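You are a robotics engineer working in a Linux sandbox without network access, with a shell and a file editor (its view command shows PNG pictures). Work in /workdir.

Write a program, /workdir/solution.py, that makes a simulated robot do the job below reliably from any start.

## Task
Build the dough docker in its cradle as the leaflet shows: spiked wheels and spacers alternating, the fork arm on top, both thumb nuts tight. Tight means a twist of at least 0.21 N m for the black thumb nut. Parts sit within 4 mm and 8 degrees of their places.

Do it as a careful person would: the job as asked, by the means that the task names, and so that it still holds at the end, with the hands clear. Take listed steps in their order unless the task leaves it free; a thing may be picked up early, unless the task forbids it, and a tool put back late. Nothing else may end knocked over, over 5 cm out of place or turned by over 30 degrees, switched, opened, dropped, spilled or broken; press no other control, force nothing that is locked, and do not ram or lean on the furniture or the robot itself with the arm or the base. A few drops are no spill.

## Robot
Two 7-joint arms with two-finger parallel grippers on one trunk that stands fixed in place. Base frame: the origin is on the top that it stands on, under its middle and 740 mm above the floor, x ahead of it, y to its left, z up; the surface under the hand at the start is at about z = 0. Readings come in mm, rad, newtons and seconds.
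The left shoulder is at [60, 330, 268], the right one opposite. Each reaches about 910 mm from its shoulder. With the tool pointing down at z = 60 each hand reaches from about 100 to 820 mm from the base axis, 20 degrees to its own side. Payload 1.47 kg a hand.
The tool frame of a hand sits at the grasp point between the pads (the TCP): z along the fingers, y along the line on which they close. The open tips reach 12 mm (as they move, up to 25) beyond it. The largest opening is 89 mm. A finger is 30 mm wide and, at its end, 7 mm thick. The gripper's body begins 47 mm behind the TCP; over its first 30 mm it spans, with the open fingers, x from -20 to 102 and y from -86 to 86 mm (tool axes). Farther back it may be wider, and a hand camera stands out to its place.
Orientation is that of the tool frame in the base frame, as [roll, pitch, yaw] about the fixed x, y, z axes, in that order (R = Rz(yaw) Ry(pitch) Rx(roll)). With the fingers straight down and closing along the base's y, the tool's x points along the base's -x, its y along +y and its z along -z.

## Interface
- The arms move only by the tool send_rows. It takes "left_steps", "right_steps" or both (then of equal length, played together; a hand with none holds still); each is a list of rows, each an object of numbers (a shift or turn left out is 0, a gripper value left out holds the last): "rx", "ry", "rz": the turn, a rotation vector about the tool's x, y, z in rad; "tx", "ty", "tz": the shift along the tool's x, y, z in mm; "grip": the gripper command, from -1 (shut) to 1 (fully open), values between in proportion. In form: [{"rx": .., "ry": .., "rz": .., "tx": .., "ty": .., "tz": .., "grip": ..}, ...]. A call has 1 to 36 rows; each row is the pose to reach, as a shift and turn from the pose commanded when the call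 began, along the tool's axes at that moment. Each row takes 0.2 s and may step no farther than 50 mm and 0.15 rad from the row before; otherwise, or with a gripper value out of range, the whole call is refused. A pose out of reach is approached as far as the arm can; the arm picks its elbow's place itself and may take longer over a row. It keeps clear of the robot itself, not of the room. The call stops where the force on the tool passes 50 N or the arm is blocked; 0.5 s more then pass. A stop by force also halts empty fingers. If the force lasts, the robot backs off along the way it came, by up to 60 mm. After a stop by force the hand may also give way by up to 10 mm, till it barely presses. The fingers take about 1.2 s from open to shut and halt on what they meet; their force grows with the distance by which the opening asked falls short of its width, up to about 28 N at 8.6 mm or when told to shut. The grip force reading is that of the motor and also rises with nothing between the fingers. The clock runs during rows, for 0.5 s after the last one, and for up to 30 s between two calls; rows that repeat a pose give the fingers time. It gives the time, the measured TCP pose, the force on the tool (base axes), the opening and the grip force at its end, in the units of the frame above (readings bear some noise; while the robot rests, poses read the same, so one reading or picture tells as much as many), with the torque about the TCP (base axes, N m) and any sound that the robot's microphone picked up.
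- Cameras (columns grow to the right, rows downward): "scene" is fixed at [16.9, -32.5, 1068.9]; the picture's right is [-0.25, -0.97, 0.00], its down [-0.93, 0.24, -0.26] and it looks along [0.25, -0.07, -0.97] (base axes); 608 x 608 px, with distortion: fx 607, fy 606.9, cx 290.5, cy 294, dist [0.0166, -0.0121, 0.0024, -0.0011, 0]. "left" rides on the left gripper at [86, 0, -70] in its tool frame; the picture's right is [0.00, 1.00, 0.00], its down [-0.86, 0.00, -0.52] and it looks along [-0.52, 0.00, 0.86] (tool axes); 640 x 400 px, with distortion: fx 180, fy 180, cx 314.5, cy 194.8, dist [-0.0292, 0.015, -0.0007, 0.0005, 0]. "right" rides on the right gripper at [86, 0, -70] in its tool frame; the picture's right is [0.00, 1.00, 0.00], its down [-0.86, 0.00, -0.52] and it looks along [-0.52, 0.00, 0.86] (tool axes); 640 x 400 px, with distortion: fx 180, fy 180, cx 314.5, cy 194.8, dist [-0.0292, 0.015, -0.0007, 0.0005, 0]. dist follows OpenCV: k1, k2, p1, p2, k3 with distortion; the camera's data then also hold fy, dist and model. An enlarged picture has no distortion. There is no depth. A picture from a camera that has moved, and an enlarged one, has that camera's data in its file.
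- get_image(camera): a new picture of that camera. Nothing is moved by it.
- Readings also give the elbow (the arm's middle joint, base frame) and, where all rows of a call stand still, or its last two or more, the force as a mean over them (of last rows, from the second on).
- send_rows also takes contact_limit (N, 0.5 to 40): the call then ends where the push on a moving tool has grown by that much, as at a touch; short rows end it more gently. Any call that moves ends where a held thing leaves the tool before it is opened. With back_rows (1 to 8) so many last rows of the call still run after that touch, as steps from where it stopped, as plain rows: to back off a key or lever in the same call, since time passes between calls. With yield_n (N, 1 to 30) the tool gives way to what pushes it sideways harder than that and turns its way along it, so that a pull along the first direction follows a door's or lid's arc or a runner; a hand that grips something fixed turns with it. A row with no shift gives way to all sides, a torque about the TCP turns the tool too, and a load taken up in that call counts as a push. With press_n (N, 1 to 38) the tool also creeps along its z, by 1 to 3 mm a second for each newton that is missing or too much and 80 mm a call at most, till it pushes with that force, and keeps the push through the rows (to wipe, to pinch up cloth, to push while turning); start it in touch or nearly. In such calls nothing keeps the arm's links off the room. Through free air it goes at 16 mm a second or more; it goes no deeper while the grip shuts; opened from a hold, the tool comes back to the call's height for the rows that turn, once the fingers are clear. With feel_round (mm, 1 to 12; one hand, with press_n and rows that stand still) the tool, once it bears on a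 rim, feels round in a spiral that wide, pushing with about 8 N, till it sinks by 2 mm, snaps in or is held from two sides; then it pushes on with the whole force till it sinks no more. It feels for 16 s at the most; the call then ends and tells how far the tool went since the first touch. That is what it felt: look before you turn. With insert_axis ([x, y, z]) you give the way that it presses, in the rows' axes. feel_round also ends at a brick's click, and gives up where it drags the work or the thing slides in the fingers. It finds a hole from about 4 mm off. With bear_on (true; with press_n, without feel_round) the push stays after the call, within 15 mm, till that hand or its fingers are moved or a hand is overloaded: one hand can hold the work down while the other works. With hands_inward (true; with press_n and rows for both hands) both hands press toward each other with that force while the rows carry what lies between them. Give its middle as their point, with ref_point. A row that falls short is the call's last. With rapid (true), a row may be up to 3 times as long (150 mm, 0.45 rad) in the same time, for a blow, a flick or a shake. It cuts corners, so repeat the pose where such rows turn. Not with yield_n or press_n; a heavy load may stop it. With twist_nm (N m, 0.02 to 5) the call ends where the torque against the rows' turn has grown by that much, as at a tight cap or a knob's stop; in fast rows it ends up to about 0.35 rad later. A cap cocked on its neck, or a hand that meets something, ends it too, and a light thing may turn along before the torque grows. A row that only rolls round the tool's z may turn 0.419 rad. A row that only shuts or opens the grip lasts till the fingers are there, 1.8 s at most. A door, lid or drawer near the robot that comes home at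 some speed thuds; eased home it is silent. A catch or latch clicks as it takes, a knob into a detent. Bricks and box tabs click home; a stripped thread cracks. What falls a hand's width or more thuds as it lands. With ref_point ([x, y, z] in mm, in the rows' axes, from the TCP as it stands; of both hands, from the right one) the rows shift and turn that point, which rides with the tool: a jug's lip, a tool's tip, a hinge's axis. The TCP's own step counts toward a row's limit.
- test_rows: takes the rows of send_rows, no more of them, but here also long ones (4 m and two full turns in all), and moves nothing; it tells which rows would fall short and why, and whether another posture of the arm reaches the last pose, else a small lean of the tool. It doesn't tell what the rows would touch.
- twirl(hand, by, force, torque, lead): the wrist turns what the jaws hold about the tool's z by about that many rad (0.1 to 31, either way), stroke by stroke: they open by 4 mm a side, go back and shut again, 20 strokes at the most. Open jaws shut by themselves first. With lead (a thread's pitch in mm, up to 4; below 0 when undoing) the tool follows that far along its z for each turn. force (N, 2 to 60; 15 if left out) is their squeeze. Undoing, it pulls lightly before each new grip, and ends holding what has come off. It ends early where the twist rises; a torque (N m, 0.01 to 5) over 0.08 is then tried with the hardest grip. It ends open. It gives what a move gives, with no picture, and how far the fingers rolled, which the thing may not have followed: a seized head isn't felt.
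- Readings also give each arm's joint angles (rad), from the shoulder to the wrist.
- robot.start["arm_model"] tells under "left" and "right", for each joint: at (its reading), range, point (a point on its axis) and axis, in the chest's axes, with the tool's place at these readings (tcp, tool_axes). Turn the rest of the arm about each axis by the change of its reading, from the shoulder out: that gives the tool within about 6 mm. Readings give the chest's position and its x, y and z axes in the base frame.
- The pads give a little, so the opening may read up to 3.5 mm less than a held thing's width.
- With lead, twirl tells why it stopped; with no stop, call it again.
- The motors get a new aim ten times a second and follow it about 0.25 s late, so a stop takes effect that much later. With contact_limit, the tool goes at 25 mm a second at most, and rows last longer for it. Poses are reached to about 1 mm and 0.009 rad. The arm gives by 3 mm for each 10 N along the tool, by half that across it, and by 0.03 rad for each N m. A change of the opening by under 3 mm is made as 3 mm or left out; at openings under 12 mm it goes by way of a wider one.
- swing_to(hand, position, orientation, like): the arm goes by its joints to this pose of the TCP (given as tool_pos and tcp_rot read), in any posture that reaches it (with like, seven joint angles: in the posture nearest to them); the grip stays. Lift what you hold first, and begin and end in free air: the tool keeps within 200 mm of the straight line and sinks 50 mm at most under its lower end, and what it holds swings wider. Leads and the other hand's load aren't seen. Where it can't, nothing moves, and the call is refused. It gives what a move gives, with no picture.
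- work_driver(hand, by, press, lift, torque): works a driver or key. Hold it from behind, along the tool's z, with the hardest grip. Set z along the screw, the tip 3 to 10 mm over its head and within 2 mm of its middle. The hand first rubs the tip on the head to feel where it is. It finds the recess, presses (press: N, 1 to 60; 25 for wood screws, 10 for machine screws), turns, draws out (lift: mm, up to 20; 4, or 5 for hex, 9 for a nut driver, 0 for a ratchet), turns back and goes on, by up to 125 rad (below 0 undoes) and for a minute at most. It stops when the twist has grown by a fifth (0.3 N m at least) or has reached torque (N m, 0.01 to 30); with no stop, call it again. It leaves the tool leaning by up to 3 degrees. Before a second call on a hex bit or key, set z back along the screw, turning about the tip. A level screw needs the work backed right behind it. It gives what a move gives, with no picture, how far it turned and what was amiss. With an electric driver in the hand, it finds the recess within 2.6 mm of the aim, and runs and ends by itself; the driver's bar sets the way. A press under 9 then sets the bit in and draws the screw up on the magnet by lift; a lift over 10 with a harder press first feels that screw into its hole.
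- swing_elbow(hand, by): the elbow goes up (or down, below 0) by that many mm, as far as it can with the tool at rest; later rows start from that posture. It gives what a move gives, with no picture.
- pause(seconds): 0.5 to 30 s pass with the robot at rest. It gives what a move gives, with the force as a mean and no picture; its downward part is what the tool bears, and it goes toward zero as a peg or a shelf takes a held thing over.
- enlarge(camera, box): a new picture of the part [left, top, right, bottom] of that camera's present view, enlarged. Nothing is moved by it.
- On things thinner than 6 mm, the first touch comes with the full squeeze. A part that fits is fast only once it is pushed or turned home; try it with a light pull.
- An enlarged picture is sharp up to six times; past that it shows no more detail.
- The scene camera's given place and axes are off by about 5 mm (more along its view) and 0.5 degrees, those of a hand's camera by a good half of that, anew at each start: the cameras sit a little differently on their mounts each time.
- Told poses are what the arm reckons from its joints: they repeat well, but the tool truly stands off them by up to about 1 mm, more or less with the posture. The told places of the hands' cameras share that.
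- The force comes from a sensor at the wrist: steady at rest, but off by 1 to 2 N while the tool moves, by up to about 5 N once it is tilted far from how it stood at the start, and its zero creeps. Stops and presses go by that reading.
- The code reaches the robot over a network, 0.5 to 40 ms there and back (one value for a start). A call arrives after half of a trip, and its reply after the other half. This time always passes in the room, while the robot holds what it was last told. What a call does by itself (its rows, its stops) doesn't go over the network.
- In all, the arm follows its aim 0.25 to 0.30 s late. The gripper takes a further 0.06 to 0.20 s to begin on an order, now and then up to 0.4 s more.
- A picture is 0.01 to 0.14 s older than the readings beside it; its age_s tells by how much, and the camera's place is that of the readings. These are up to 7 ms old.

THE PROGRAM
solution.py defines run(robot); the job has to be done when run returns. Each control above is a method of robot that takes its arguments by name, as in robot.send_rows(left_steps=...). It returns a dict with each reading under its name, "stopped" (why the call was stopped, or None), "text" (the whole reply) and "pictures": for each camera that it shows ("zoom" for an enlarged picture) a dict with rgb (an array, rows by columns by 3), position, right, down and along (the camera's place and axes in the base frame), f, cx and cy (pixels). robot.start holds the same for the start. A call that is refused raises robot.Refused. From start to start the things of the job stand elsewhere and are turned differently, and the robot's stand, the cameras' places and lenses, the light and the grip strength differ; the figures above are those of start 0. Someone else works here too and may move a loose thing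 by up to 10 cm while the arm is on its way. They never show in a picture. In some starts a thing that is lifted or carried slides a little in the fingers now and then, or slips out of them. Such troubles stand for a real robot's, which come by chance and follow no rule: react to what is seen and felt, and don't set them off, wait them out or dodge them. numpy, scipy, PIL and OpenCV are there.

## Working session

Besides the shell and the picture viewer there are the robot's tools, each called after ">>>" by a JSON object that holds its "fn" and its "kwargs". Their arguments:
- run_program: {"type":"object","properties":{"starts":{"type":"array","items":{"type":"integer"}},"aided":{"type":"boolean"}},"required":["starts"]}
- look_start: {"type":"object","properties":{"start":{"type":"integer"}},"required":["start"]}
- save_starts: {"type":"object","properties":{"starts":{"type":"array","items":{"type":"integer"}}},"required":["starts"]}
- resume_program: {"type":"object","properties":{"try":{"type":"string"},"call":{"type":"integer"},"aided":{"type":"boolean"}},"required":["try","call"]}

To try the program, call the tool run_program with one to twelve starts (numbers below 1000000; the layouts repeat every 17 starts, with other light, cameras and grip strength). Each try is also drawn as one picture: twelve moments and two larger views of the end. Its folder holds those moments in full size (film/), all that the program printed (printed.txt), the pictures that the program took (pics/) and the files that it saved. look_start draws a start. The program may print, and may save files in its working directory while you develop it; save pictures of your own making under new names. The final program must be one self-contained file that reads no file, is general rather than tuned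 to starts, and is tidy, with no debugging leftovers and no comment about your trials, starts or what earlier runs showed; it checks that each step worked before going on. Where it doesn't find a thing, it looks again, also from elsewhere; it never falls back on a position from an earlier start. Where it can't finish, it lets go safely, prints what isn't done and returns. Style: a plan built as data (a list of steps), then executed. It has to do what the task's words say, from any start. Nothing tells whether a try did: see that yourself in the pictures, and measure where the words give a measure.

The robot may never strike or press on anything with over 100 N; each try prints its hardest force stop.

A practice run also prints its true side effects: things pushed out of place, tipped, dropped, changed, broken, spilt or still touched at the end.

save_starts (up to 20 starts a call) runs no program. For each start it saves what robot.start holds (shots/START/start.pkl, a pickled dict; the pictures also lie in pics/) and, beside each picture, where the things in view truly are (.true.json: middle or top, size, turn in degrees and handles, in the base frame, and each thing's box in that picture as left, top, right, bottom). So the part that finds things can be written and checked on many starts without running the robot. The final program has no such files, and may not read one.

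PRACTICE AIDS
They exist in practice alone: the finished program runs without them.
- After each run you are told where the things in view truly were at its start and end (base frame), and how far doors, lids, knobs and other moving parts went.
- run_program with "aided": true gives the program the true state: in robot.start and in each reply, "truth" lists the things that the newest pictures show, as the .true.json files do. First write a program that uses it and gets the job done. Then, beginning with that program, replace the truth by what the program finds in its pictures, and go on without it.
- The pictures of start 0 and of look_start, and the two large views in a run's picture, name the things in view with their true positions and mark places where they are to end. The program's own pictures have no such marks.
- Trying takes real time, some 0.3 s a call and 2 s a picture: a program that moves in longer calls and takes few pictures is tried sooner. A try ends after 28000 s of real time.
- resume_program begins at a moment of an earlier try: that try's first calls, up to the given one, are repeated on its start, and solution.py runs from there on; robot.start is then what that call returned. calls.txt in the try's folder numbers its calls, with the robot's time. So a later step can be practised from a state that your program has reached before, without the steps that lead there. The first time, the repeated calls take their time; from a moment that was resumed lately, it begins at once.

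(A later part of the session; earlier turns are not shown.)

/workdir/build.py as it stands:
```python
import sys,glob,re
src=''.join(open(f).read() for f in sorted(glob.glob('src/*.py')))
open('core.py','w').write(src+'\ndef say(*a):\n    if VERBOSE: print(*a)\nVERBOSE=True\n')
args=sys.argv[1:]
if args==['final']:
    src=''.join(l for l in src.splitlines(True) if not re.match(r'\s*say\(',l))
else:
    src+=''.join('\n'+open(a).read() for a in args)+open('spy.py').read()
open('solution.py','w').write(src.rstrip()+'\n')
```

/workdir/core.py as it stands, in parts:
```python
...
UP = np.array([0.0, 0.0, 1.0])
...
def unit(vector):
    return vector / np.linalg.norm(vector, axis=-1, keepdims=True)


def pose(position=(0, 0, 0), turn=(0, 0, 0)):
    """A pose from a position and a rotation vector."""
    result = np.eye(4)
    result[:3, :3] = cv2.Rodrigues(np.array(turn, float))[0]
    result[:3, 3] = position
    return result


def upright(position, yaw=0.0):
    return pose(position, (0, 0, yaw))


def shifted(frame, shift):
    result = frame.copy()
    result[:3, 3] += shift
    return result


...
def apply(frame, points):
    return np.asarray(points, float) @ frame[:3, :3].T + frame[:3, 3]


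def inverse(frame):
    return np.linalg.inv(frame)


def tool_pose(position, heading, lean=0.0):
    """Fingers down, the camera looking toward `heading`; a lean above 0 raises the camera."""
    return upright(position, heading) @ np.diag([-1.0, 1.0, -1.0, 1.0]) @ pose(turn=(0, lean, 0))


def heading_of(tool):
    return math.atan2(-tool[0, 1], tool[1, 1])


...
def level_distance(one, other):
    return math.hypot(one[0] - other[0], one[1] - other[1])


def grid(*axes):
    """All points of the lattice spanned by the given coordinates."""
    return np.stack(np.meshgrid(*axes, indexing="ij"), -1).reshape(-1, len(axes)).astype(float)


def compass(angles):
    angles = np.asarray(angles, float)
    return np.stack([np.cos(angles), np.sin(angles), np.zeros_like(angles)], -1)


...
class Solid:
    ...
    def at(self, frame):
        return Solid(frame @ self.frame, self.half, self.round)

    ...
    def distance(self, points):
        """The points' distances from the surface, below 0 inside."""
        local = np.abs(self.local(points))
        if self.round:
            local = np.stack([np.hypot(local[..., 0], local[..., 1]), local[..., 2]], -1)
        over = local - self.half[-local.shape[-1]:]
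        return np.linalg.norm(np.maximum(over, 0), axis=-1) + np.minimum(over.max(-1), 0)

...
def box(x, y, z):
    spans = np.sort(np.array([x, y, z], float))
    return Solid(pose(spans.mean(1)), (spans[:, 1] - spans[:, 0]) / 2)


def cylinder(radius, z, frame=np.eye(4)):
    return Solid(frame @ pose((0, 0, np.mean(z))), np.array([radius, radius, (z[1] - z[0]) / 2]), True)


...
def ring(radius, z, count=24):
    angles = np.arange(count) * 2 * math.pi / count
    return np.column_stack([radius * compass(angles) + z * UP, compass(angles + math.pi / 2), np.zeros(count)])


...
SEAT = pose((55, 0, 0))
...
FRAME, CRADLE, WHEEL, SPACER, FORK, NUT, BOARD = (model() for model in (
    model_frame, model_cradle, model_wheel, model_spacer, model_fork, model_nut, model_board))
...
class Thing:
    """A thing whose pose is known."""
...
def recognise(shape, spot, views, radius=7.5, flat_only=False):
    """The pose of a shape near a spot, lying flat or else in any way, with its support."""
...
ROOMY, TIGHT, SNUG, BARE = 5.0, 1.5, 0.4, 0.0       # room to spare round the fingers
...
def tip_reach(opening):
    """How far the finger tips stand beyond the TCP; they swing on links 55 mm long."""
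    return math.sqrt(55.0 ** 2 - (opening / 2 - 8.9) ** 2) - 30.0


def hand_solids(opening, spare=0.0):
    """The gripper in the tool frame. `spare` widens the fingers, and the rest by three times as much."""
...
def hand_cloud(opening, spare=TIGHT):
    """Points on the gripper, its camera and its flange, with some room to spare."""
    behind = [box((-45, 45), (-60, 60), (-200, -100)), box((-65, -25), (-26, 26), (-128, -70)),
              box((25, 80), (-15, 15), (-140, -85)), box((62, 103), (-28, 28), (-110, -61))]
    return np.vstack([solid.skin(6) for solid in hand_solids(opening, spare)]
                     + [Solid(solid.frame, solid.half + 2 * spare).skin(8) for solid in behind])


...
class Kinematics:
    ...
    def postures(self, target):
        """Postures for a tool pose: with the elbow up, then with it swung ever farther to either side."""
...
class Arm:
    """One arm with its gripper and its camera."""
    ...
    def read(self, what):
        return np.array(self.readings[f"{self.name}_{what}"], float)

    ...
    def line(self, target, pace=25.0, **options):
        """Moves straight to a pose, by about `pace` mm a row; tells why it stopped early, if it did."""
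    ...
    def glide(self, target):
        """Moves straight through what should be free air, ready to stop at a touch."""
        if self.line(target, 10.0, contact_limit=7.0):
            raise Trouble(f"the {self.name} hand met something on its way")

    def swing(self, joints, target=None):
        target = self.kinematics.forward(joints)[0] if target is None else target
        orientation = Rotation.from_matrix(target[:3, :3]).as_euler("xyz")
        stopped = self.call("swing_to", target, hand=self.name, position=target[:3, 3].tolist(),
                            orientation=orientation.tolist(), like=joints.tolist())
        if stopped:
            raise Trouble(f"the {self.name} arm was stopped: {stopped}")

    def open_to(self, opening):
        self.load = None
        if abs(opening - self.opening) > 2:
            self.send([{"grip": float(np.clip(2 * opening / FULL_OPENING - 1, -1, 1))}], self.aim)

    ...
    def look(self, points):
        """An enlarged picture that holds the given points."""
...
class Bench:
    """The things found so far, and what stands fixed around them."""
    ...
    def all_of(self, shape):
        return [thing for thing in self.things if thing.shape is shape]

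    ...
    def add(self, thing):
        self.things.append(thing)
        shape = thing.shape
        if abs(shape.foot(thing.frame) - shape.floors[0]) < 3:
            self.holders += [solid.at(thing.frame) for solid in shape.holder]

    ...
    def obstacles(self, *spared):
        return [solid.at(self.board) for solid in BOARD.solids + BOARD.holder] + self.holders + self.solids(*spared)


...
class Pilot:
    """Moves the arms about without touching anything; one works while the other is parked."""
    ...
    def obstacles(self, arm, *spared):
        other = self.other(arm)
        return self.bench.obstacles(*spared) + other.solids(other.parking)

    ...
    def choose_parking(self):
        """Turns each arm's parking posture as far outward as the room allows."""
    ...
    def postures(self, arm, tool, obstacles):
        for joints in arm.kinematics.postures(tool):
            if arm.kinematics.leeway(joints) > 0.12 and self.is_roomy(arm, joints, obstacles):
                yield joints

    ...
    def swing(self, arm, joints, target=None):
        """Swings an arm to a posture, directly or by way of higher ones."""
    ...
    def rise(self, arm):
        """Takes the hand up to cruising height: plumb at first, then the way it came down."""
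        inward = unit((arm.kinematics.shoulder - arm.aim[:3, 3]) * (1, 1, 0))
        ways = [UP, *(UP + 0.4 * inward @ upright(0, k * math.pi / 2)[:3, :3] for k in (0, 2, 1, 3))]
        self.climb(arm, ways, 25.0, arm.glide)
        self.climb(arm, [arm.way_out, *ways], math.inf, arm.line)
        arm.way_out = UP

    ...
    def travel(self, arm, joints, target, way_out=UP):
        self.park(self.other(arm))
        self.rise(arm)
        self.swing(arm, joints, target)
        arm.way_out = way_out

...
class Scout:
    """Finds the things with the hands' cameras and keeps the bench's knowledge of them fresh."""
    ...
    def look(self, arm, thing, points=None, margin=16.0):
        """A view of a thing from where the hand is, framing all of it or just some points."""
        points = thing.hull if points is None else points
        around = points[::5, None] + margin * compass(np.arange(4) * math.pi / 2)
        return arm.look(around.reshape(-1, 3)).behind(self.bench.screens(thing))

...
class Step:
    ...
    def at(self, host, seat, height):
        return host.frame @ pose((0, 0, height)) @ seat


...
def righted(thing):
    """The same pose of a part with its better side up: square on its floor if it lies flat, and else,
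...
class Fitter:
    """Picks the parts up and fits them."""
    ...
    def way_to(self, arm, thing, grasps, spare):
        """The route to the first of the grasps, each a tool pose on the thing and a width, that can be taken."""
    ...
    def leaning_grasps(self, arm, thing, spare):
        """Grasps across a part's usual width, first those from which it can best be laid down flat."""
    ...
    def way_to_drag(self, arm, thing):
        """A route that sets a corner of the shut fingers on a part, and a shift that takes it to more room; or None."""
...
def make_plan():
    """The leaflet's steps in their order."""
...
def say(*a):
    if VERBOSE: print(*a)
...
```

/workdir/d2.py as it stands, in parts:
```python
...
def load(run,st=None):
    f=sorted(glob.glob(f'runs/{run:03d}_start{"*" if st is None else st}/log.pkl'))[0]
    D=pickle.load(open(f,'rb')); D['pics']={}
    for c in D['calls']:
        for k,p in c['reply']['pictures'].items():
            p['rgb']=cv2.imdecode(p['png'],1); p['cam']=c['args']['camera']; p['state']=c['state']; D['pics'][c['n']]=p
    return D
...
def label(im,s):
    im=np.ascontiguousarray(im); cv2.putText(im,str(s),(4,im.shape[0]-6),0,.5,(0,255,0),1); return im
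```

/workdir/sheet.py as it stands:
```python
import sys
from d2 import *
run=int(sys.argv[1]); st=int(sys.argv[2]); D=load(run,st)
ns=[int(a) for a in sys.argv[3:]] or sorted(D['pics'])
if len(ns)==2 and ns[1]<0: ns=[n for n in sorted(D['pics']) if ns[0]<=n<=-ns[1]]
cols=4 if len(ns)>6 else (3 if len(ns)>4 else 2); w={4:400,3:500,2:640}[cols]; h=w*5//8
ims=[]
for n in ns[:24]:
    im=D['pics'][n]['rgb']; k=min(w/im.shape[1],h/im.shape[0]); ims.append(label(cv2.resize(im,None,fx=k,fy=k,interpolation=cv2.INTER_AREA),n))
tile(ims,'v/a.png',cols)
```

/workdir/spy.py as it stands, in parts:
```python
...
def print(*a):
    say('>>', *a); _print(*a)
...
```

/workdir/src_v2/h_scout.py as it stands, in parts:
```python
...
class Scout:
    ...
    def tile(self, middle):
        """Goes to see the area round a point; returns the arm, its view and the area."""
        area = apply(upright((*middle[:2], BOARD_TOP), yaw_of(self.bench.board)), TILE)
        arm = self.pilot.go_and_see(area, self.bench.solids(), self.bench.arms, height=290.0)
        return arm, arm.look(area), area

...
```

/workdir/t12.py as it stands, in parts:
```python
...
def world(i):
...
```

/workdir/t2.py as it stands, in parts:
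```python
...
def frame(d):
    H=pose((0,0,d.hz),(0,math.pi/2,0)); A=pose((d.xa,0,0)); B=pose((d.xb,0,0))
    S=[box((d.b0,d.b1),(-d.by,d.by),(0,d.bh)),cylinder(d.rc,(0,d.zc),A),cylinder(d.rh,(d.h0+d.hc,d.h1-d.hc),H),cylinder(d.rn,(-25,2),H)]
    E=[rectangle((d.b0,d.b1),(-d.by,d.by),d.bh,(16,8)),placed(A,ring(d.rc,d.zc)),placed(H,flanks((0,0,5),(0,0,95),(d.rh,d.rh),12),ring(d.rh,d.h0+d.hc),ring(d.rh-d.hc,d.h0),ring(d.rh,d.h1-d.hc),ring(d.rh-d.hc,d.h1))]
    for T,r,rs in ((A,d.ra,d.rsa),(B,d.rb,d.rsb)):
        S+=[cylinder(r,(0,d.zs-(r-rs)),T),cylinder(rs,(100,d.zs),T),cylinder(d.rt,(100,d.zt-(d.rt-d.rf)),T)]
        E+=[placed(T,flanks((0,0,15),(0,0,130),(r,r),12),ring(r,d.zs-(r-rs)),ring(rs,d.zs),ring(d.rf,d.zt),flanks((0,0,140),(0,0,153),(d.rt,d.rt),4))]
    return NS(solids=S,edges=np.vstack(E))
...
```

```bash
cd /workdir && sed 's/ head pan.*\]//' runs/028_start34/trace.txt | grep -v test_rows | cut -c1-200 | head -30; ls runs/028_start34/film
```

```text
#4 869s swing r  [141.2, -512.3, 254.9] F [0.5, -0.3, -1.3] M [0.06, 0.09, -0.01] w 66.8 0.0
#5 enlarge right 
#6 871s swing r  [247.4, -397.8, 254.4] F [0.7, -0.8, -1.5] M [0.13, 0.11, -0.02] w 66.8 0.0
#7 enlarge right 
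EXAMINE spacer 0.73 [ 136.85 -402.47   11.81] yaw 0.0 tilt 51.6
DRAG right [ 136.85 -402.47   11.81] [ -0. -45.   0.] [ 132.01 -411.91   36.06] [-0.41  0.39 -0.83] 15.060108645009711
#8 896s swing r  [223.6, -498.6, 255.2] F [0.3, -0.7, -0.6] M [0.13, 0.1, -0.04] w 66.8 0.2
#9 898s send_ r  [223.6, -498.5, 255.0] F [0.1, -0.7, -0.7] M [0.15, 0.07, -0.06] w 0.0 20.6
#11 908s send_ r {'contact_limit': 7.0} [132.2, -411.3, 71.2] F [0.1, -0.9, -0.6] M [0.17, 0.07, -0.06] w 0.0 20.7
#13 912s send_ r {'contact_limit': 3.0} [131.5, -411.9, 42.3] F [-0.1, -1.0, -0.5] M [0.18, 0.07, -0.07] w 0.0 20.4 stopped in row 17 (right hand): the force on the tool changed by as much as was aske
#15 917s send_ r {'press_n': 4.0} [126.7, -449.7, 33.8] F [-2.0, 4.8, 9.4] M [0.45, 0.04, 0.04] w 0.0 21.6
#17 918s send_ r {'contact_limit': 7.0} [126.9, -452.3, 56.7] F [0.1, -0.6, -0.9] M [0.14, 0.08, -0.05] w 0.0 21.8
#19 921s send_ r  [224.7, -541.6, 256.3] F [0.4, -0.6, -1.0] M [0.15, 0.13, -0.04] w 0.0 22.1
#20 928s swing r  [160.1, -487.1, 289.5] F [0.6, -0.3, -1.4] M [0.06, 0.1, -0.01] w 0.0 21.3
#21 enlarge right 
hints spacer True []
hints spacer False []
#22 935s swing r  [190.3, -435.5, 290.0] F [0.6, -0.2, -1.5] M [0.04, 0.12, -0.01] w 0.0 21.8
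#23 enlarge right 
#24 938s swing r  [389.1, -436.1, 290.2] F [0.7, 0.1, -1.2] M [0.0, 0.13, -0.01] w 0.0 22.0
#25 enlarge right 
#26 945s swing r  [284.3, -292.2, 289.9] F [0.8, -0.3, -1.3] M [0.06, 0.14, -0.01] w 0.0 22.0
#27 enlarge right 
#28 946s swing r  [291.5, -347.5, 289.6] F [0.4, 0.1, -1.7] M [0.0, 0.08, -0.02] w 0.0 22.1
#29 enlarge right 
#30 950s swing r  [197.9, -156.3, 290.0] F [0.7, -0.3, -1.5] M [0.07, 0.12, -0.02] w 0.0 22.3
#31 enlarge right 
#32 953s swing r  [397.1, -155.6, 289.9] F [0.6, -0.1, -1.4] M [0.03, 0.12, -0.01] w 0.0 21.1 heard: thud
#33 enlarge right 
#34 956s swing r  [348.5, 203.4, 289.6] F [0.9, -0.3, -1.3] M [0.05, 0.17, -0.01] w 0.0 20.7 heard: thud, thud, thud
00_866s.png
01_866s.png
02_866s.png
03_912s.png
04_964s.png
05_964s.png
06_1018s.png
07_1018s.png
08_1072s.png
09_1131s.png
10_1131s.png
11_1131s.png
```

```bash
cd /workdir && python3 - <<'E'
from d2 import *
D=load(28,34)
ims=[np.array(Image.open('runs/028_start34/film/03_912s.png').convert('RGB'))]
for n in (5,21,23):
    im=D['pics'][n]['rgb']; k=min(700/im.shape[1],500/im.shape[0]); ims.append(label(cv2.resize(im,None,fx=k,fy=k),n))
print(ims[0].shape)
ims[0]=cv2.resize(ims[0],None,fx=500/ims[0].shape[0],fy=500/ims[0].shape[0])
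tile(ims,'v/a.png',2)
E
```

```text
(400, 640, 3)
```

View /workdir/v/a.png

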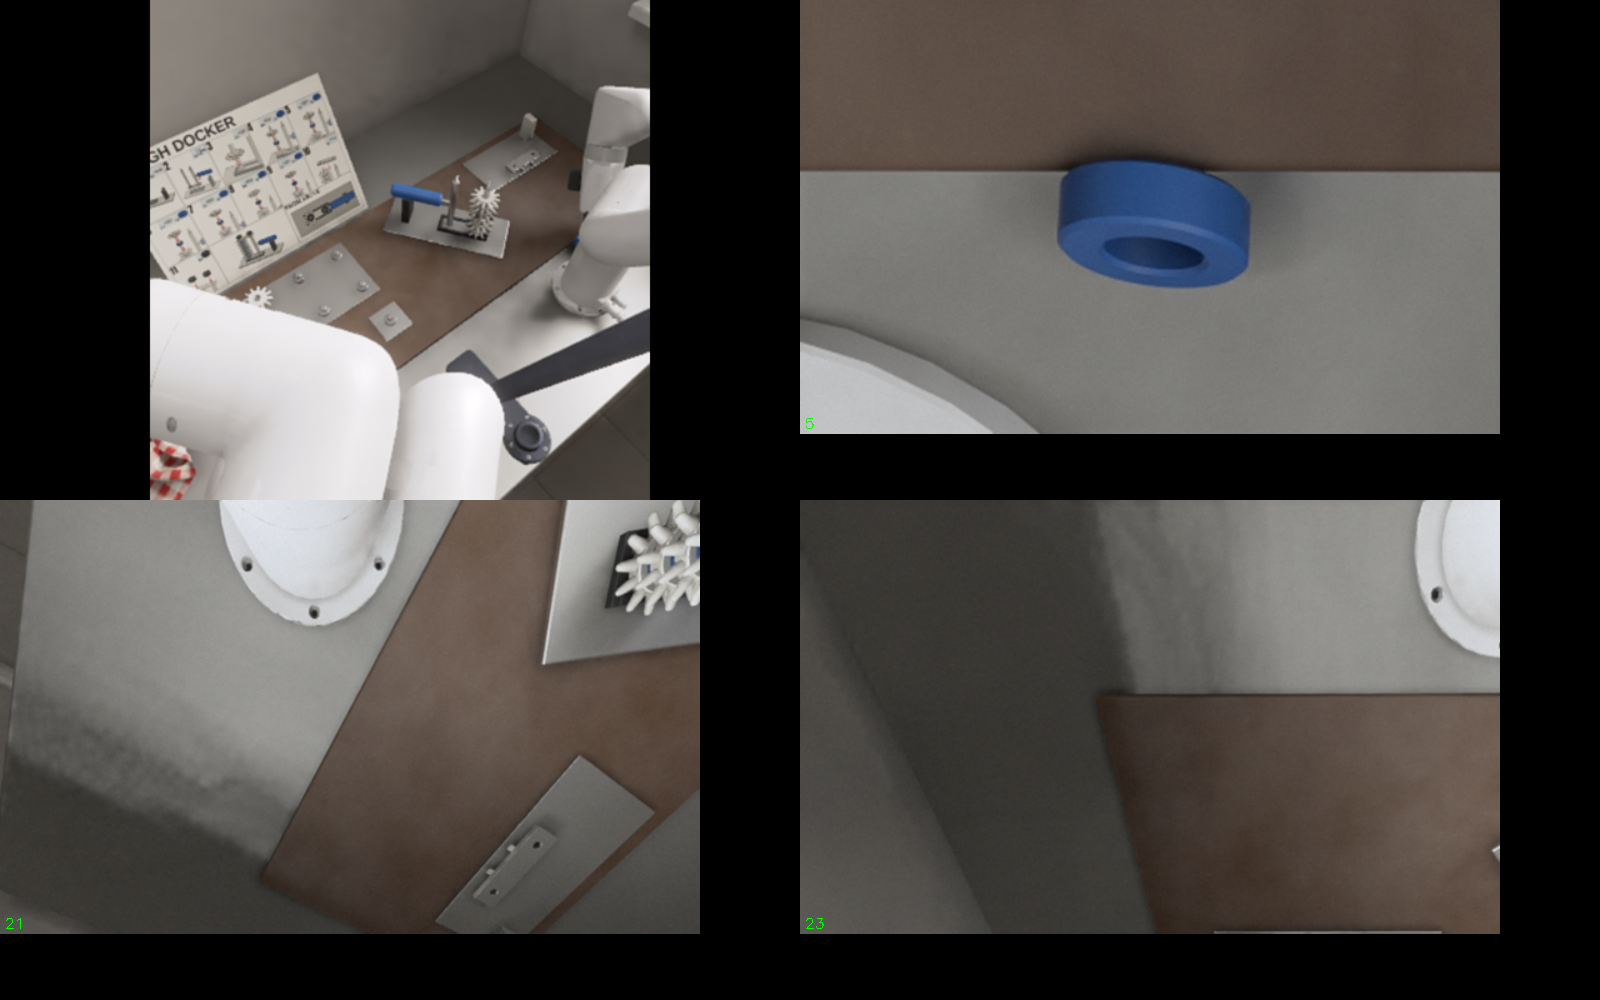

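```bash
cd /workdir && cat > t24.py <<'E'
from t12 import *
bench,pilot,f=world(0)
sp=min(bench.all_of(SPACER),key=lambda p:level_distance(p.position,(138,-402)))
for other in bench.all_of(SPACER):
    if other is not sp: bench.things.remove(other)
bench.board=upright((303.94,-170.93,14),0)
sp.frame=pose((137,-402,12.5),(0,-math.radians(52),0)); arm=bench.arms[0]
obst=[s for s in pilot.obstacles(arm,sp) if s.distance(sp.position)<60]
skin=apply(sp.frame,cylinder(12.5,(-4.5,4.5)).skin(1.0))
res=[]
for opening in (0,30):
  tips=hand_cloud(opening,0.0); tips=tips[tips[:,2]>tip_reach(opening)-45]
  sol=hand_solids(opening)[1:]
  for b,lean,h in itertools.product(np.radians(np.arange(-75,76,15)),(0.55,0.7,0.85),np.radians(np.arange(0,360,15))):
    R=pose(turn=lean*np.cross(UP,compass(b)))@tool_pose(0,h)
    if opening and (abs(R[1,1])<.8): continue
    wrist=sp.position-272*R[:3,2]-arm.kinematics.shoulder
    if np.linalg.norm(wrist)<228: continue
    P=apply(R,tips)
    # pushing finger = the one on the +y side
    side=np.sign(R[1,1]) if opening else 0
    cor=apply(R,grid((-15,15),(side*opening/2,side*(opening/2+7)) if opening else (-7,7),[tip_reach(opening)])); apex=cor[cor[:,2].argmin()]
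    best=None
    for dx,z in itertools.product(np.arange(-8,22,2),np.arange(2,20,1.5)):
        T=shifted(R,np.array([137+dx,-402,z])-apex)
        lo=None
        loc=apply(inverse(T),skin)
        # slide along +y until clear
        ds=np.arange(-6,34,1.5); step=R[:3,:3].T@np.array([0,1.,0])
        pts=loc[None,::3]-ds[:,None,None]*step
        fs=[s for s in sol if s.half[0]==15 and (not opening or np.sign(s.frame[1,3])==side)]
        d=np.min([s.distance(pts) for s in fs],axis=0)
        hit=np.flatnonzero(d.min(1)<0)
        if not len(hit) or hit[-1]>len(ds)-3: continue
        k=hit[-1]; c=skin[::3][d[k].argmin()]
        G=shifted(T,(0,ds[k]+2.5,0)); Q=P+G[:3,3]
        if min(s.distance(Q).min() for s in obst)<0.4: continue
        q=(c[1]+402)
        if best is None or q>best[0]: best=(q,c,G,dx,z,ds[k])
    if best: res.append((best[0],opening,np.degrees(b),lean,np.degrees(h),best))
res.sort(key=lambda e:-e[0])
import pickle; pickle.dump(res,open('push.pkl','wb'))
for op in (0,30):
  n=0
  for r in res:
    if r[1]!=op: continue
    G=r[5][2]
    route=pilot.route(arm,G,Thing(SPACER,inverse(G)@sp.frame,op or .5),BARE,25.,[sp])
    if route:
        print(round(r[0],1),op,np.round(r[2:5],2),'contact',r[5][1],'apex',r[5][3:]); n+=1
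        if n>7: break
E
OMP_NUM_THREADS=1 timeout 560 python3 t24.py
```

```text
(no output)
```

```bash
cd /workdir && python3 - <<'E'
from t12 import *
import pickle
res=pickle.load(open('push.pkl','rb')); print(len(res))
for r in res[:12]: print(round(r[0],1),r[1],np.round(r[2:5],2),r[5][1],r[5][3:],r[5][2][:3,3])
E
```

```text
Traceback (most recent call last):
  File "<stdin>", line 3, in <module>
FileNotFoundError: [Errno 2] No such file or directory: 'push.pkl'
```

```bash
cd /workdir && cat > t24.py <<'E'
from t12 import *
bench,pilot,f=world(0)
sp=min(bench.all_of(SPACER),key=lambda p:level_distance(p.position,(138,-402)))
for other in bench.all_of(SPACER):
    if other is not sp: bench.things.remove(other)
bench.board=upright((303.94,-170.93,14),0)
sp.frame=pose((137,-402,12.5),(0,-math.radians(52),0)); arm=bench.arms[0]
obst=[s for s in pilot.obstacles(arm,sp) if s.distance(sp.position)<30]; print(len(obst))
skin=apply(sp.frame,np.vstack([ring(12.5,z,48)[:,:3] for z in (-4,-2,0,2,4)]))
res=[]; G0=grid(np.arange(-8,22,1.5),[0],np.arange(1.5,22,1.5))+(137,-402,0)
for opening in (0,30):
  for b,lean,h in itertools.product(np.radians(np.arange(-75,76,15)),(0.55,0.7,0.85),np.radians(np.arange(0,360,15))):
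    R=pose(turn=lean*np.cross(UP,compass(b)))@tool_pose(0,h)
    if opening and (abs(R[1,1])<.8): continue
    wrist=sp.position-272*R[:3,2]-arm.kinematics.shoulder
    if np.linalg.norm(wrist)<228: continue
    side=np.sign(R[1,1]) if opening else 0; t=tip_reach(opening)
    ys=(side*opening/2,side*(opening/2+7)) if opening else (-7,7)
    B=box((-15,15),ys,(t-38,t)); cor=apply(R,grid((-15,15),ys,[t])); apex=cor[cor[:,2].argmin()]
    T=G0-apex
    loc=(skin[None]-T[:,None])@R[:3,:3]-B.frame[:3,3]; way=-R[1,:3]+1e-9
    a,c=(-B.half-loc)/way,(B.half-loc)/way
    enter,leave=np.minimum(a,c).max(-1),np.maximum(a,c).min(-1)
    leave=np.where(enter<leave,leave,-99); k=leave.argmax(1); d=leave.max(1); ok=d>-50
    edge=apply(R,np.vstack([grid((-15,15),ys,t-np.arange(0,30,3)),grid(np.arange(-15,16,3),ys,[t])]))
    Q=edge[None]+(T+(d+2)[:,None]*(0,1,0))[:,None]
    Q2=Q-(0,45,0)
    for s in obst: ok&=(s.distance(Q).min(1)>0.6)&(s.distance(Q2).min(1)>0.6)
    if ok.any():
        q=np.where(ok,skin[k][:,1]+402,-99); i=q.argmax()
        res.append((q[i],opening,np.degrees(b),lean,np.degrees(h),skin[k[i]],G0[i]+(0,d[i]+2,0),shifted(R,T[i]+(0,d[i]+2,0))))
res.sort(key=lambda e:-e[0]); print(len(res),flush=True)
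import pickle; pickle.dump(res,open('push.pkl','wb'))
for op in (0,30):
  n=0
  for r in [r for r in res if r[1]==op][:150]:
    G=r[7]
    route=pilot.route(arm,G,Thing(SPACER,inverse(G)@sp.frame,op or .5),BARE,25.,[sp])
    if route:
        print(round(r[0],1),op,np.round(r[2:5],2),'contact',r[5],'apex',r[6],flush=True); n+=1
        if n>9: break
E
OMP_NUM_THREADS=1 timeout 400 python3 t24.py
```

```text
3
715
12.1 0 [-45.    0.7  60. ] contact [ 138.99 -389.93   15.05] apex [ 138.   -387.15   13.5 ]
12.1 0 [-45.    0.7 240. ] contact [ 138.99 -389.93   15.05] apex [ 138.   -387.15   13.5 ]
11.5 0 [-75.    0.7  30. ] contact [ 136.79 -390.45   18.73] apex [ 135.   -388.97   18.  ]
11.5 0 [-75.    0.7 210. ] contact [ 136.79 -390.45   18.73] apex [ 135.   -388.97   18.  ]
11.5 0 [-60.    0.7  45. ] contact [ 136.79 -390.45   18.73] apex [ 136.5  -387.93   18.  ]
11.5 0 [-60.    0.7  60. ] contact [ 136.79 -390.45   18.73] apex [ 130.5  -396.88   15.  ]
11.5 0 [-60.    0.7 210. ] contact [ 136.79 -390.45   18.73] apex [ 135.   -388.77   18.  ]
11.5 0 [-60.    0.7 225. ] contact [ 136.79 -390.45   18.73] apex [ 136.5  -387.93   18.  ]
11.5 0 [-60.    0.7 240. ] contact [ 136.79 -390.45   18.73] apex [ 130.5  -396.88   15.  ]
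11.5 0 [-45.    0.7  45. ] contact [ 136.79 -390.45   18.73] apex [ 157.5  -366.87   18.  ]
9.9 30 [15.    0.85 15.  ] contact [ 140.11 -392.08   19.73] apex [ 144.   -389.04   15.  ]
8.8 30 [-45.     0.85 330.  ] contact [ 145.59 -393.16   17.  ] apex [ 147.   -391.66   15.  ]
8.8 30 [-45.     0.85 345.  ] contact [ 145.59 -393.16   17.  ] apex [ 147.  -390.9   15. ]
8.8 30 [-30.     0.85 330.  ] contact [ 145.59 -393.16   17.  ] apex [ 150.   -385.62   15.  ]
8.8 30 [-30.     0.85 345.  ] contact [ 145.59 -393.16   17.  ] apex [ 147.   -391.25   15.  ]
8.8 30 [-15.     0.85 345.  ] contact [ 145.59 -393.16   17.  ] apex [ 147.   -391.54   15.  ]
8.8 30 [0.   0.85 0.  ] contact [ 145.59 -393.16   17.  ] apex [ 145.5  -391.16   16.5 ]
8.8 30 [15.   0.7 15. ] contact [ 139.29 -393.16   21.93] apex [ 147.  -389.1   15. ]
8.8 30 [ 15.    0.7 195. ] contact [ 139.29 -393.16   21.93] apex [ 147.  -389.1   15. ]
7.6 30 [-60.     0.55 150.  ] contact [ 144.68 -394.39   19.08] apex [ 151.5  -395.62   15.  ]
```

```bash
cd /workdir && cat > e9.py <<'E'
def setup(robot):
    readings = dict(robot.start)
    bench = Bench(robot.start, [Arm(robot, readings, name) for name in ("right", "left")])
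    pilot = Pilot(bench); scout = Scout(robot, bench, pilot); fitter = Fitter(bench, pilot, scout)
    bench.board = upright((303.94, -170.93, 14)); pilot.choose_parking(); scout.surveyed = True
    for arm, (p, r) in zip(bench.arms, (((2.41, -0.43, -0.2), (0.14, -0.09, 0)), ((-0.47, -0.53, 1.63), (-0.21, 0.15, 0.1)))):
        arm.mend = inverse(arm.mount) @ pose((0, 0, 0.55)) @ arm.mount @ pose(p, np.radians(r))
    cradle = upright((300.6, -226.5, 22.5), math.radians(36.5))
    bench.things.append(Thing(FRAME, cradle @ SEAT)); bench.built.append(Thing(CRADLE, inverse(SEAT)))
    plan = make_plan()
    for step in plan[1:12]: bench.built.append(Thing(step.shape, step.seat))
    bench.add(Thing(WHEEL, upright((404.95, 195.3, 31)))); bench.add(Thing(FORK, upright((360.5, -460.5, 29), math.pi / 2)))
    bench.add(Thing(NUT, upright((214.7, 106.6, 23)))); bench.add(Thing(NUT, upright((170.7, 240.8, 23))))
    bench.holders += [s.at(upright((419.5, -465.75, 18), -math.pi / 2)) for s in FRAME.holder]
    return bench, pilot, scout, fitter, plan
def run(robot):
    bench, pilot, scout, fitter, plan = setup(robot)
    arm, left = bench.arms
    APEX, BEAR, LEAN, HEAD, SHIFT = EXP
    R = pose(turn=LEAN * np.cross(UP, compass(math.radians(BEAR)))) @ tool_pose(0, math.radians(HEAD))
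    cor = apply(R, grid((-15, 15), (-7, 7), [tip_reach(0)]))
    G = shifted(R, np.array(APEX) - cor[cor[:, 2].argmin()])
    sp = pose((137, -402, 12.5), (0, -math.radians(52), 0))
    route = pilot.route(arm, G, Thing(SPACER, inverse(G) @ sp, .5), BARE, 25.)
    pilot.travel(arm, route.joints, route.top, route.way_out)
    arm.open_to(0)
    arm.glide(shifted(G, 25 * UP))
    W = tool_pose((215, -130, 235), math.radians(75))@pose(turn=(0,0,0))
    W = tool_pose((175, -150, 240), math.radians(-100), -0.15)
    for j in left.kinematics.postures(W):
        try: left.swing(j, W); break
        except Trouble as t: say(t)
    pts = np.array((135, -410, 10)) + grid((-40, 40), (-50, 40), (-10, 20))
    left.look(pts)
    arm.line(G, 2.0, contact_limit=3.0); left.look(pts)
    start = arm.aim
    for d in (6, 12, 20, 30, 45):
        arm.line(shifted(start, d * np.array(SHIFT)), 2.0, contact_limit=6.0); left.look(pts)
    arm.glide(shifted(arm.aim, 25 * UP)); left.look(pts)
    robot.pause(seconds=5); left.look(pts)
EXP = ((138, -386.5, 13.5), -45, 0.7, 60, (0, -1, 0))
E
python3 build.py e9.py
```

```text
(no output)
```

>>> {"fn": "resume_program", "kwargs": {"try": "026_start34", "call": 502}}

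```text
start 34: the program ran to its end; ended at 904 s after 32 calls; force stops 0; side effects: none; picture: runs/029_start34/film.png
truly, at the start (base frame, mm): docker cradle middle [329.0, -205.0, 56.0], turned 37.0 degrees; docker frame middle [420.0, -465.0, 95.0], turned -90.0 degrees; spiked wheel middle [405.0, 20.0, 31.0], turned -90.0 degrees; spacer middle [300.0, -370.0, 19.0], turned -90.0 degrees; spiked wheel middle [405.0, 108.0, 31.0], turned -90.0 degrees; spacer middle [272.0, -408.0, 19.0], turned 89.0 degrees; spiked wheel middle [405.0, 196.0, 31.0], turned -90.0 degrees; spacer middle [287.0, -549.0, 19.0], turned 31.0 degrees; spiked wheel middle [315.0, 20.0, 31.0], turned -90.0 degrees; spacer middle [213.0, -510.0, 19.0], turned -136.0 degrees; spiked wheel middle [315.0, 108.0, 31.0], turned -90.0 degrees; spacer middle [138.0, -402.0, 12.0], turned 156.0 degrees; spiked wheel middle [315.0, 196.0, 31.0], turned -90.0 degrees; spiked wheel middle [225.0, 20.0, 31.0], turned -90.0 degrees; fork arm middle [361.0, -460.0, 29.0], turned -90.0 degrees; black thumb nut middle [171.0, 242.0, 23.0], turned 172.0 degrees
truly, at the end (base frame, mm): docker cradle middle [329.0, -205.0, 56.0], turned 37.0 degrees; docker frame middle [345.0, -194.0, 100.0], turned 36.0 degrees; spiked wheel middle [277.0, -244.0, 58.0], turned -144.0 degrees; spiked wheel middle [277.0, -244.0, 114.0], turned -144.0 degrees; spiked wheel middle [405.0, 196.0, 31.0], turned -90.0 degrees; spiked wheel middle [277.0, -244.0, 39.0], turned -144.0 degrees; spiked wheel middle [276.0, -244.0, 95.0], turned -144.0 degrees; spacer middle [129.0, -413.0, 5.0], turned 164.0 degrees; spiked wheel middle [276.0, -244.0, 133.0], turned -174.0 degrees;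 spiked wheel middle [277.0, -244.0, 77.0], turned -174.0 degrees; fork arm middle [361.0, -460.0, 29.0], turned -90.0 degrees; black thumb nut middle [171.0, 242.0, 23.0], turned 172.0 degrees; black thumb nut middle [215.0, 107.0, 23.0], turned -66.0 degrees; frame rack middle [392.0, -452.0, 46.0], turned -90.0 degrees; brown prep board middle [305.0, -170.0, 7.0], turned -90.0 degrees; peg stand middle [225.0, 20.0, 24.0], turned -90.0 degrees
```

```bash
cd /workdir && sed 's/ head pan.*\]//' runs/029_start34/trace.txt | grep -v 'test_rows\|enlarge' | cut -c1-170 | head -30; python3 sheet.py 29 34
```

```text
#4 869s swing r  [266.0, -495.2, 253.2] F [0.3, -0.7, -0.8] M [0.14, 0.1, -0.04] w 66.8 0.0
#5 871s send_ r  [265.2, -495.9, 253.1] F [0.0, -0.6, -0.7] M [0.13, 0.06, -0.06] w 0.0 21.4
#7 882s send_ r {'contact_limit': 7.0} [151.9, -382.1, 64.0] F [0.1, -0.6, -0.8] M [0.14, 0.07, -0.04] w 0.0 21.1
#8 886s swing l  [174.9, -150.4, 239.9] F [-0.1, 0.0, 0.7] M [0.02, -0.03, 0.02] w 88.8 0.1
#11 889s send_ r {'contact_limit': 3.0} [151.9, -382.7, 39.4] F [0.2, -0.8, -0.7] M [0.15, 0.07, -0.05] w 0.0 21.3
#14 890s send_ r {'contact_limit': 6.0} [152.1, -388.5, 39.4] F [0.1, -0.5, -0.6] M [0.11, 0.07, -0.04] w 0.0 20.9
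#17 892s send_ r {'contact_limit': 6.0} [152.4, -394.7, 39.1] F [0.2, -0.8, -0.8] M [0.15, 0.09, -0.04] w 0.0 21.3
#20 893s send_ r {'contact_limit': 6.0} [152.6, -402.6, 39.2] F [0.2, -0.8, -0.3] M [0.13, 0.05, -0.05] w 0.0 21.2
#23 894s send_ r {'contact_limit': 6.0} [152.3, -412.8, 38.7] F [0.2, -0.6, -0.8] M [0.15, 0.1, -0.05] w 0.0 20.9
#26 897s send_ r {'contact_limit': 6.0} [152.5, -428.0, 38.6] F [-0.1, -0.7, -0.7] M [0.14, 0.05, -0.07] w 0.0 20.9
#29 898s send_ r {'contact_limit': 7.0} [152.4, -427.9, 64.0] F [0.4, -0.7, -1.0] M [0.17, 0.12, -0.04] w 0.0 21.2
#31 904s pause r {'seconds': 5} [152.4, -428.0, 63.9] F [0.2, -1.0, -0.9] M [0.2, 0.1, -0.08] w 0.0 20.9
```

View /workdir/v/a.png

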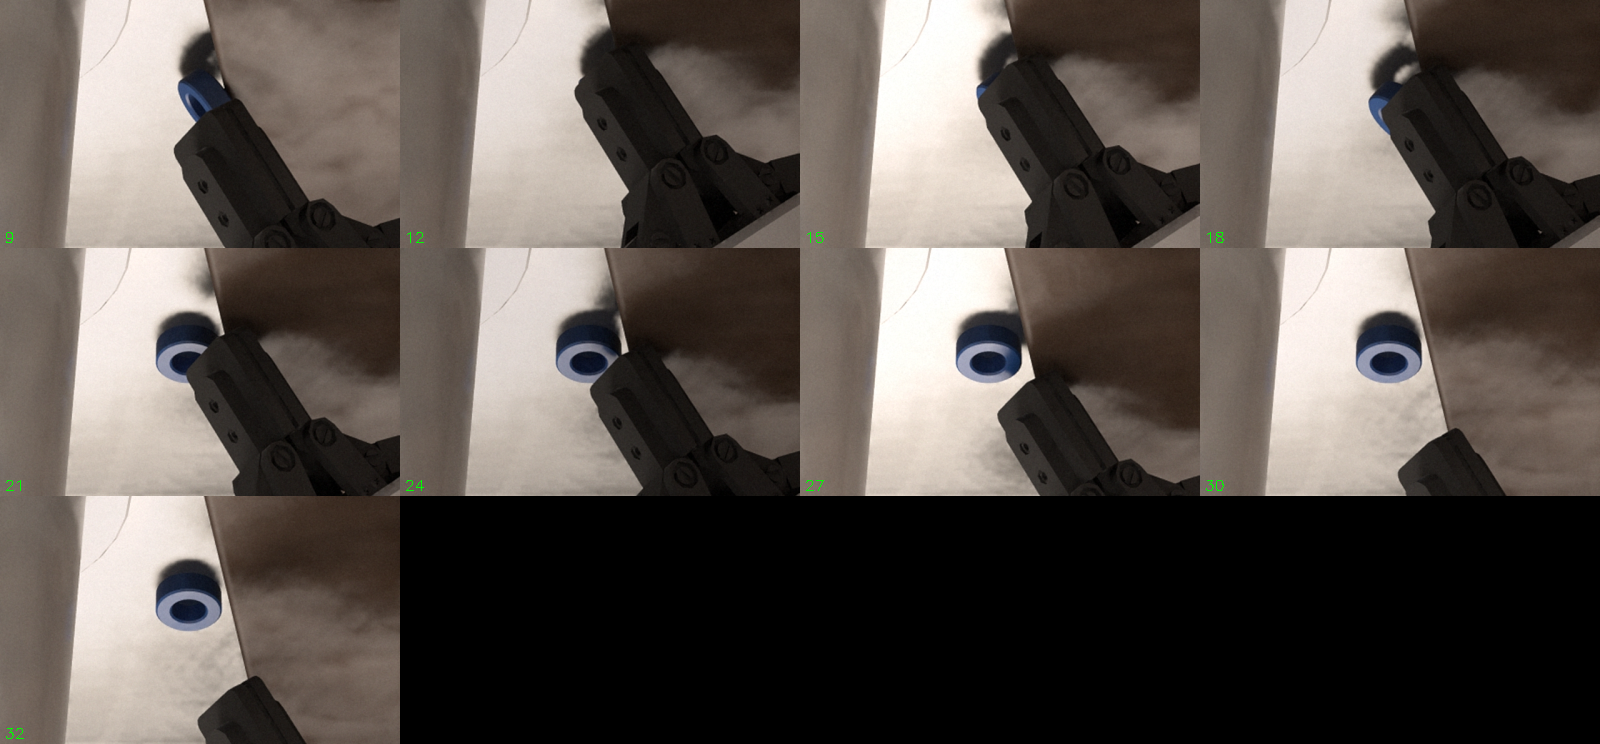

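```bash
cd /workdir && cat > t25.py <<'E'
from t12 import *
bench,pilot,f=world(0)
sp=min(bench.all_of(SPACER),key=lambda p:level_distance(p.position,(138,-402)))
for other in bench.all_of(SPACER):
    if other is not sp: bench.things.remove(other)
bench.board=upright((303.94,-170.93,14),0); arm=bench.arms[0]
for pos in ((128.5,-413),(129,-405),(122,-410),(116,-409)):
  sp.frame=pose((*pos,4.5))
  print(pos,'grasp',[bool(f.way_to(arm,sp,f.leaning_grasps(arm,sp,s),s)) for s in (SNUG,)])
  obst=[s for s in pilot.obstacles(arm,sp) if s.distance(sp.position)<30]
  skin=apply(sp.frame,np.vstack([ring(12.5,z,32)[:,:3] for z in (-4,0,4)]))
  res=[]; G0=grid(np.arange(-12,22,1.5),[0],np.arange(1.5,8,1.5))+(*pos,0)
  for b,lean,h in itertools.product(np.radians(np.arange(-90,31,15)),(0.55,0.7,0.85),np.radians(np.arange(0,180,15))):
    R=pose(turn=lean*np.cross(UP,compass(b)))@tool_pose(0,h)
    wrist=sp.position-272*R[:3,2]-arm.kinematics.shoulder
    if np.linalg.norm(wrist)<228: continue
    t=tip_reach(0); ys=(-7,7)
    B=box((-15,15),ys,(t-38,t)); cor=apply(R,grid((-15,15),ys,[t])); apex=cor[cor[:,2].argmin()]
    T=G0-apex
    loc=(skin[None]-T[:,None])@R[:3,:3]-B.frame[:3,3]; way=-R[1,:3]+1e-9
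    a,c=(-B.half-loc)/way,(B.half-loc)/way
    enter,leave=np.minimum(a,c).max(-1),np.maximum(a,c).min(-1)
    leave=np.where(enter<leave,leave,-99); k=leave.argmax(1); d=leave.max(1); ok=d>-50
    edge=apply(R,np.vstack([grid((-15,15),ys,t-np.arange(0,30,3)),grid(np.arange(-15,16,3),ys,[t])]))
    Q=edge[None]+(T+(d+1)[:,None]*(0,1,0))[:,None]
    Q2=Q-(0,45,0)
    for s in obst: ok&=(s.distance(Q).min(1)>0.6)&(s.distance(Q2).min(1)>0.6)
    if ok.any():
        q=np.where(ok,skin[k][:,1]-pos[1]-.5*G0[:,2],-99); i=q.argmax()
        res.append((q[i],0,np.degrees(b),lean,np.degrees(h),skin[k[i]],G0[i]+(0,d[i]+1,0),shifted(R,T[i]+(0,d[i]+1,0))))
  res.sort(key=lambda e:-e[0]); n=0
  for r in res[:40]:
    G=r[7]
    if pilot.route(arm,G,Thing(SPACER,inverse(G)@sp.frame,.5),BARE,25.,[sp]):
        print('  ',round(r[0],1),np.round(r[2:5],2),'contact',r[5],'apex',r[6],flush=True); n+=1
        if n>3: break
E
OMP_NUM_THREADS=1 timeout 400 python3 t25.py
```

```text
(128.5, -413) grasp [False]
   10.2 [-15.     0.85  30.  ] contact [ 128.5 -400.5    8.5] apex [ 131.5  -395.86    4.5 ]
   10.2 [ 0.    0.85 30.  ] contact [ 128.5 -400.5    8.5] apex [ 131.5  -396.62    4.5 ]
   10.0 [-30.     0.85  30.  ] contact [ 126.06 -400.74    8.5 ] apex [ 133.   -393.75    4.5 ]
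   9.5 [-30.    0.7  45. ] contact [ 128.5 -400.5    8.5] apex [ 136.   -390.43    6.  ]
(129, -405) grasp [False]
   7.8 [-30.    0.7  45. ] contact [ 133.78 -393.45    8.5 ] apex [ 136.5  -389.07    7.5 ]
   7.8 [-15.    0.7  45. ] contact [ 133.78 -393.45    8.5 ] apex [ 135.   -390.65    7.5 ]
   7.8 [-15.     0.85  45.  ] contact [ 133.78 -393.45    8.5 ] apex [ 133.5  -391.61    7.5 ]
   7.8 [ 0.   0.7 75. ] contact [ 133.78 -393.45    8.5 ] apex [ 133.5  -390.86    7.5 ]
(122, -410) grasp [False]
   8.1 [-15.     0.85  30.  ] contact [ 128.94 -399.61    8.5 ] apex [ 132.5  -394.78    4.5 ]
   7.4 [-30.    0.7  45. ] contact [ 128.94 -399.61    8.5 ] apex [ 137.   -389.06    6.  ]
   7.4 [-30.     0.85  30.  ] contact [ 128.94 -399.61    8.5 ] apex [ 132.5  -395.13    6.  ]
   7.4 [-15.     0.85  45.  ] contact [ 128.94 -399.61    8.5 ] apex [ 131.   -394.65    6.  ]
(116, -409) grasp [False]
   5.8 [-60.    0.7  60. ] contact [ 124.84 -400.16    8.5 ] apex [ 128.   -400.42    6.  ]
   5.1 [15.    0.85 90.  ] contact [ 124.84 -400.16    8.5 ] apex [ 125.   -396.37    7.5 ]
   4.7 [-60.    0.7  75. ] contact [ 126.39 -402.06    8.5 ] apex [ 134.  -402.     4.5]
   4.7 [-30.    0.7  30. ] contact [ 126.39 -402.06    8.5 ] apex [ 135.5  -394.28    4.5 ]
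```

```bash
cd /workdir && python3 - <<'E'
s=open('e9.py').read()
a=s.index('    left.look(pts)\n    arm.line(G')
b=s.index('EXP =')
s=s[:a]+'''    arm.line(G, 2.0, contact_limit=3.0)
    arm.line(shifted(arm.aim, 40 * np.array(SHIFT)), 2.0, contact_limit=6.0)
    pilot.rise(arm)
    view = left.look(pts)
    score, frame = recognise(SPACER, pose((129, -413, 4.5)), [view], radius=12)
    say(score, frame[:3, 3])
    thing = Thing(SPACER, frame); thing.frame = righted(thing)
    route, shift = fitter.way_to_drag(arm, thing)
    say(shift, route.goal[:3, 3], route.goal[:3, 2], math.degrees(heading_of(route.goal)))
    arm.swing(route.joints, route.top); arm.way_out = route.way_out
    arm.glide(shifted(route.goal, 10 * UP)); left.look(pts)
    arm.line(shifted(route.goal, -6 * UP), 1.0, contact_limit=2.0); left.look(pts)
    start = arm.aim
    for d in (6, 12, 20, 30, 45):
        arm.line(shifted(start, d * unit(shift)), 2.0, contact_limit=6.0); left.look(pts + d * unit(shift) / 2)
    arm.glide(shifted(arm.aim, 25 * UP)); left.look(pts + shift / 2)
'''+s[b:]
open('e10.py','w').write(s)
E
python3 build.py e10.py
```

```text
(no output)
```

>>> {"fn": "resume_program", "kwargs": {"try": "026_start34", "call": 502}}

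```text
start 34: the program ran to its end; ended at 923 s after 41 calls; force stops 0; side effects: none; picture: runs/030_start34/film.png
truly, at the start (base frame, mm): docker cradle middle [329.0, -205.0, 56.0], turned 37.0 degrees; docker frame middle [420.0, -465.0, 95.0], turned -90.0 degrees; spiked wheel middle [405.0, 20.0, 31.0], turned -90.0 degrees; spacer middle [300.0, -370.0, 19.0], turned -90.0 degrees; spiked wheel middle [405.0, 108.0, 31.0], turned -90.0 degrees; spacer middle [272.0, -408.0, 19.0], turned 89.0 degrees; spiked wheel middle [405.0, 196.0, 31.0], turned -90.0 degrees; spacer middle [287.0, -549.0, 19.0], turned 31.0 degrees; spiked wheel middle [315.0, 20.0, 31.0], turned -90.0 degrees; spacer middle [213.0, -510.0, 19.0], turned -136.0 degrees; spiked wheel middle [315.0, 108.0, 31.0], turned -90.0 degrees; spacer middle [138.0, -402.0, 12.0], turned 156.0 degrees; spiked wheel middle [315.0, 196.0, 31.0], turned -90.0 degrees; spiked wheel middle [225.0, 20.0, 31.0], turned -90.0 degrees; fork arm middle [361.0, -460.0, 29.0], turned -90.0 degrees; black thumb nut middle [171.0, 242.0, 23.0], turned 172.0 degrees
truly, at the end (base frame, mm): docker cradle middle [329.0, -205.0, 56.0], turned 37.0 degrees; docker frame middle [345.0, -194.0, 100.0], turned 36.0 degrees; spiked wheel middle [277.0, -244.0, 58.0], turned -144.0 degrees; spacer middle [277.0, -244.0, 48.0], turned -84.0 degrees; spiked wheel middle [277.0, -244.0, 114.0], turned -144.0 degrees; spacer middle [277.0, -244.0, 105.0], turned 111.0 degrees; spiked wheel middle [405.0, 196.0, 31.0], turned -90.0 degrees; spacer middle [276.0, -244.0, 86.0], turned 66.0 degrees; spiked wheel middle [277.0, -244.0, 39.0], turned -144.0 degrees; spacer middle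 [276.0, -244.0, 67.0], turned -101.0 degrees; spiked wheel middle [276.0, -244.0, 95.0], turned -144.0 degrees; spacer middle [132.0, -455.0, 5.0], turned 160.0 degrees; spiked wheel middle [276.0, -244.0, 133.0], turned -174.0 degrees; spacer middle [277.0, -244.0, 124.0], turned -96.0 degrees; spiked wheel middle [277.0, -244.0, 77.0], turned -174.0 degrees; fork arm middle [361.0, -460.0, 29.0], turned -90.0 degrees
```

```bash
cd /workdir && sed 's/ head pan.*\]//' runs/030_start34/trace.txt | grep -v 'test_rows\|enlarge' | cut -c1-170 | tail -n +6| head -30; python3 sheet.py 30 34
```

```text
#12 894s send_ r {'contact_limit': 6.0} [152.3, -422.4, 38.5] F [0.1, -0.4, -0.8] M [0.12, 0.08, -0.03] w 0.0 21.0
#14 895s send_ r {'contact_limit': 7.0} [152.3, -423.5, 63.9] F [0.2, -1.0, -0.5] M [0.15, 0.07, -0.07] w 0.0 20.8
#15 898s send_ r  [266.4, -536.2, 255.0] F [0.1, -0.6, -0.9] M [0.15, 0.1, -0.05] w 0.0 21.0
0.9276456005006707 [ 131.77 -415.44    4.42]
[ -0. -45.   0.] [ 128.8  -418.61   38.06] [-0.36  0.43 -0.83] -15.139339823824459
#17 901s swing r  [128.9, -418.5, 256.6] F [0.4, -1.0, -0.4] M [0.17, 0.09, -0.04] w 0.0 20.9
#19 910s send_ r {'contact_limit': 7.0} [128.2, -418.6, 48.4] F [0.4, -0.8, -0.5] M [0.15, 0.09, -0.03] w 0.0 21.2
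#22 914s send_ r {'contact_limit': 2.0} [128.5, -418.9, 35.0] F [0.3, -0.8, -0.1] M [0.13, 0.07, -0.03] w 0.0 20.3 stopped in row 16 (right hand): the force on the tool c
#25 915s send_ r {'contact_limit': 6.0} [128.8, -424.5, 35.1] F [0.3, -1.0, -0.9] M [0.2, 0.1, -0.05] w 0.0 21.3
#28 916s send_ r {'contact_limit': 6.0} [128.6, -430.5, 34.8] F [0.1, -0.8, -0.5] M [0.15, 0.07, -0.05] w 0.0 21.0
#31 918s send_ r {'contact_limit': 6.0} [128.7, -438.6, 34.8] F [0.3, -0.9, -0.6] M [0.16, 0.09, -0.04] w 0.0 20.6
#34 920s send_ r {'contact_limit': 6.0} [128.6, -448.1, 34.5] F [0.3, -0.6, -0.6] M [0.14, 0.1, -0.03] w 0.0 21.0
#37 922s send_ r {'contact_limit': 6.0} [128.2, -463.5, 34.7] F [0.2, -0.6, -0.6] M [0.13, 0.08, -0.04] w 0.0 20.7
#40 923s send_ r {'contact_limit': 7.0} [128.8, -463.8, 60.3] F [0.6, -0.9, -0.6] M [0.15, 0.13, -0.03] w 0.0 21.3
```

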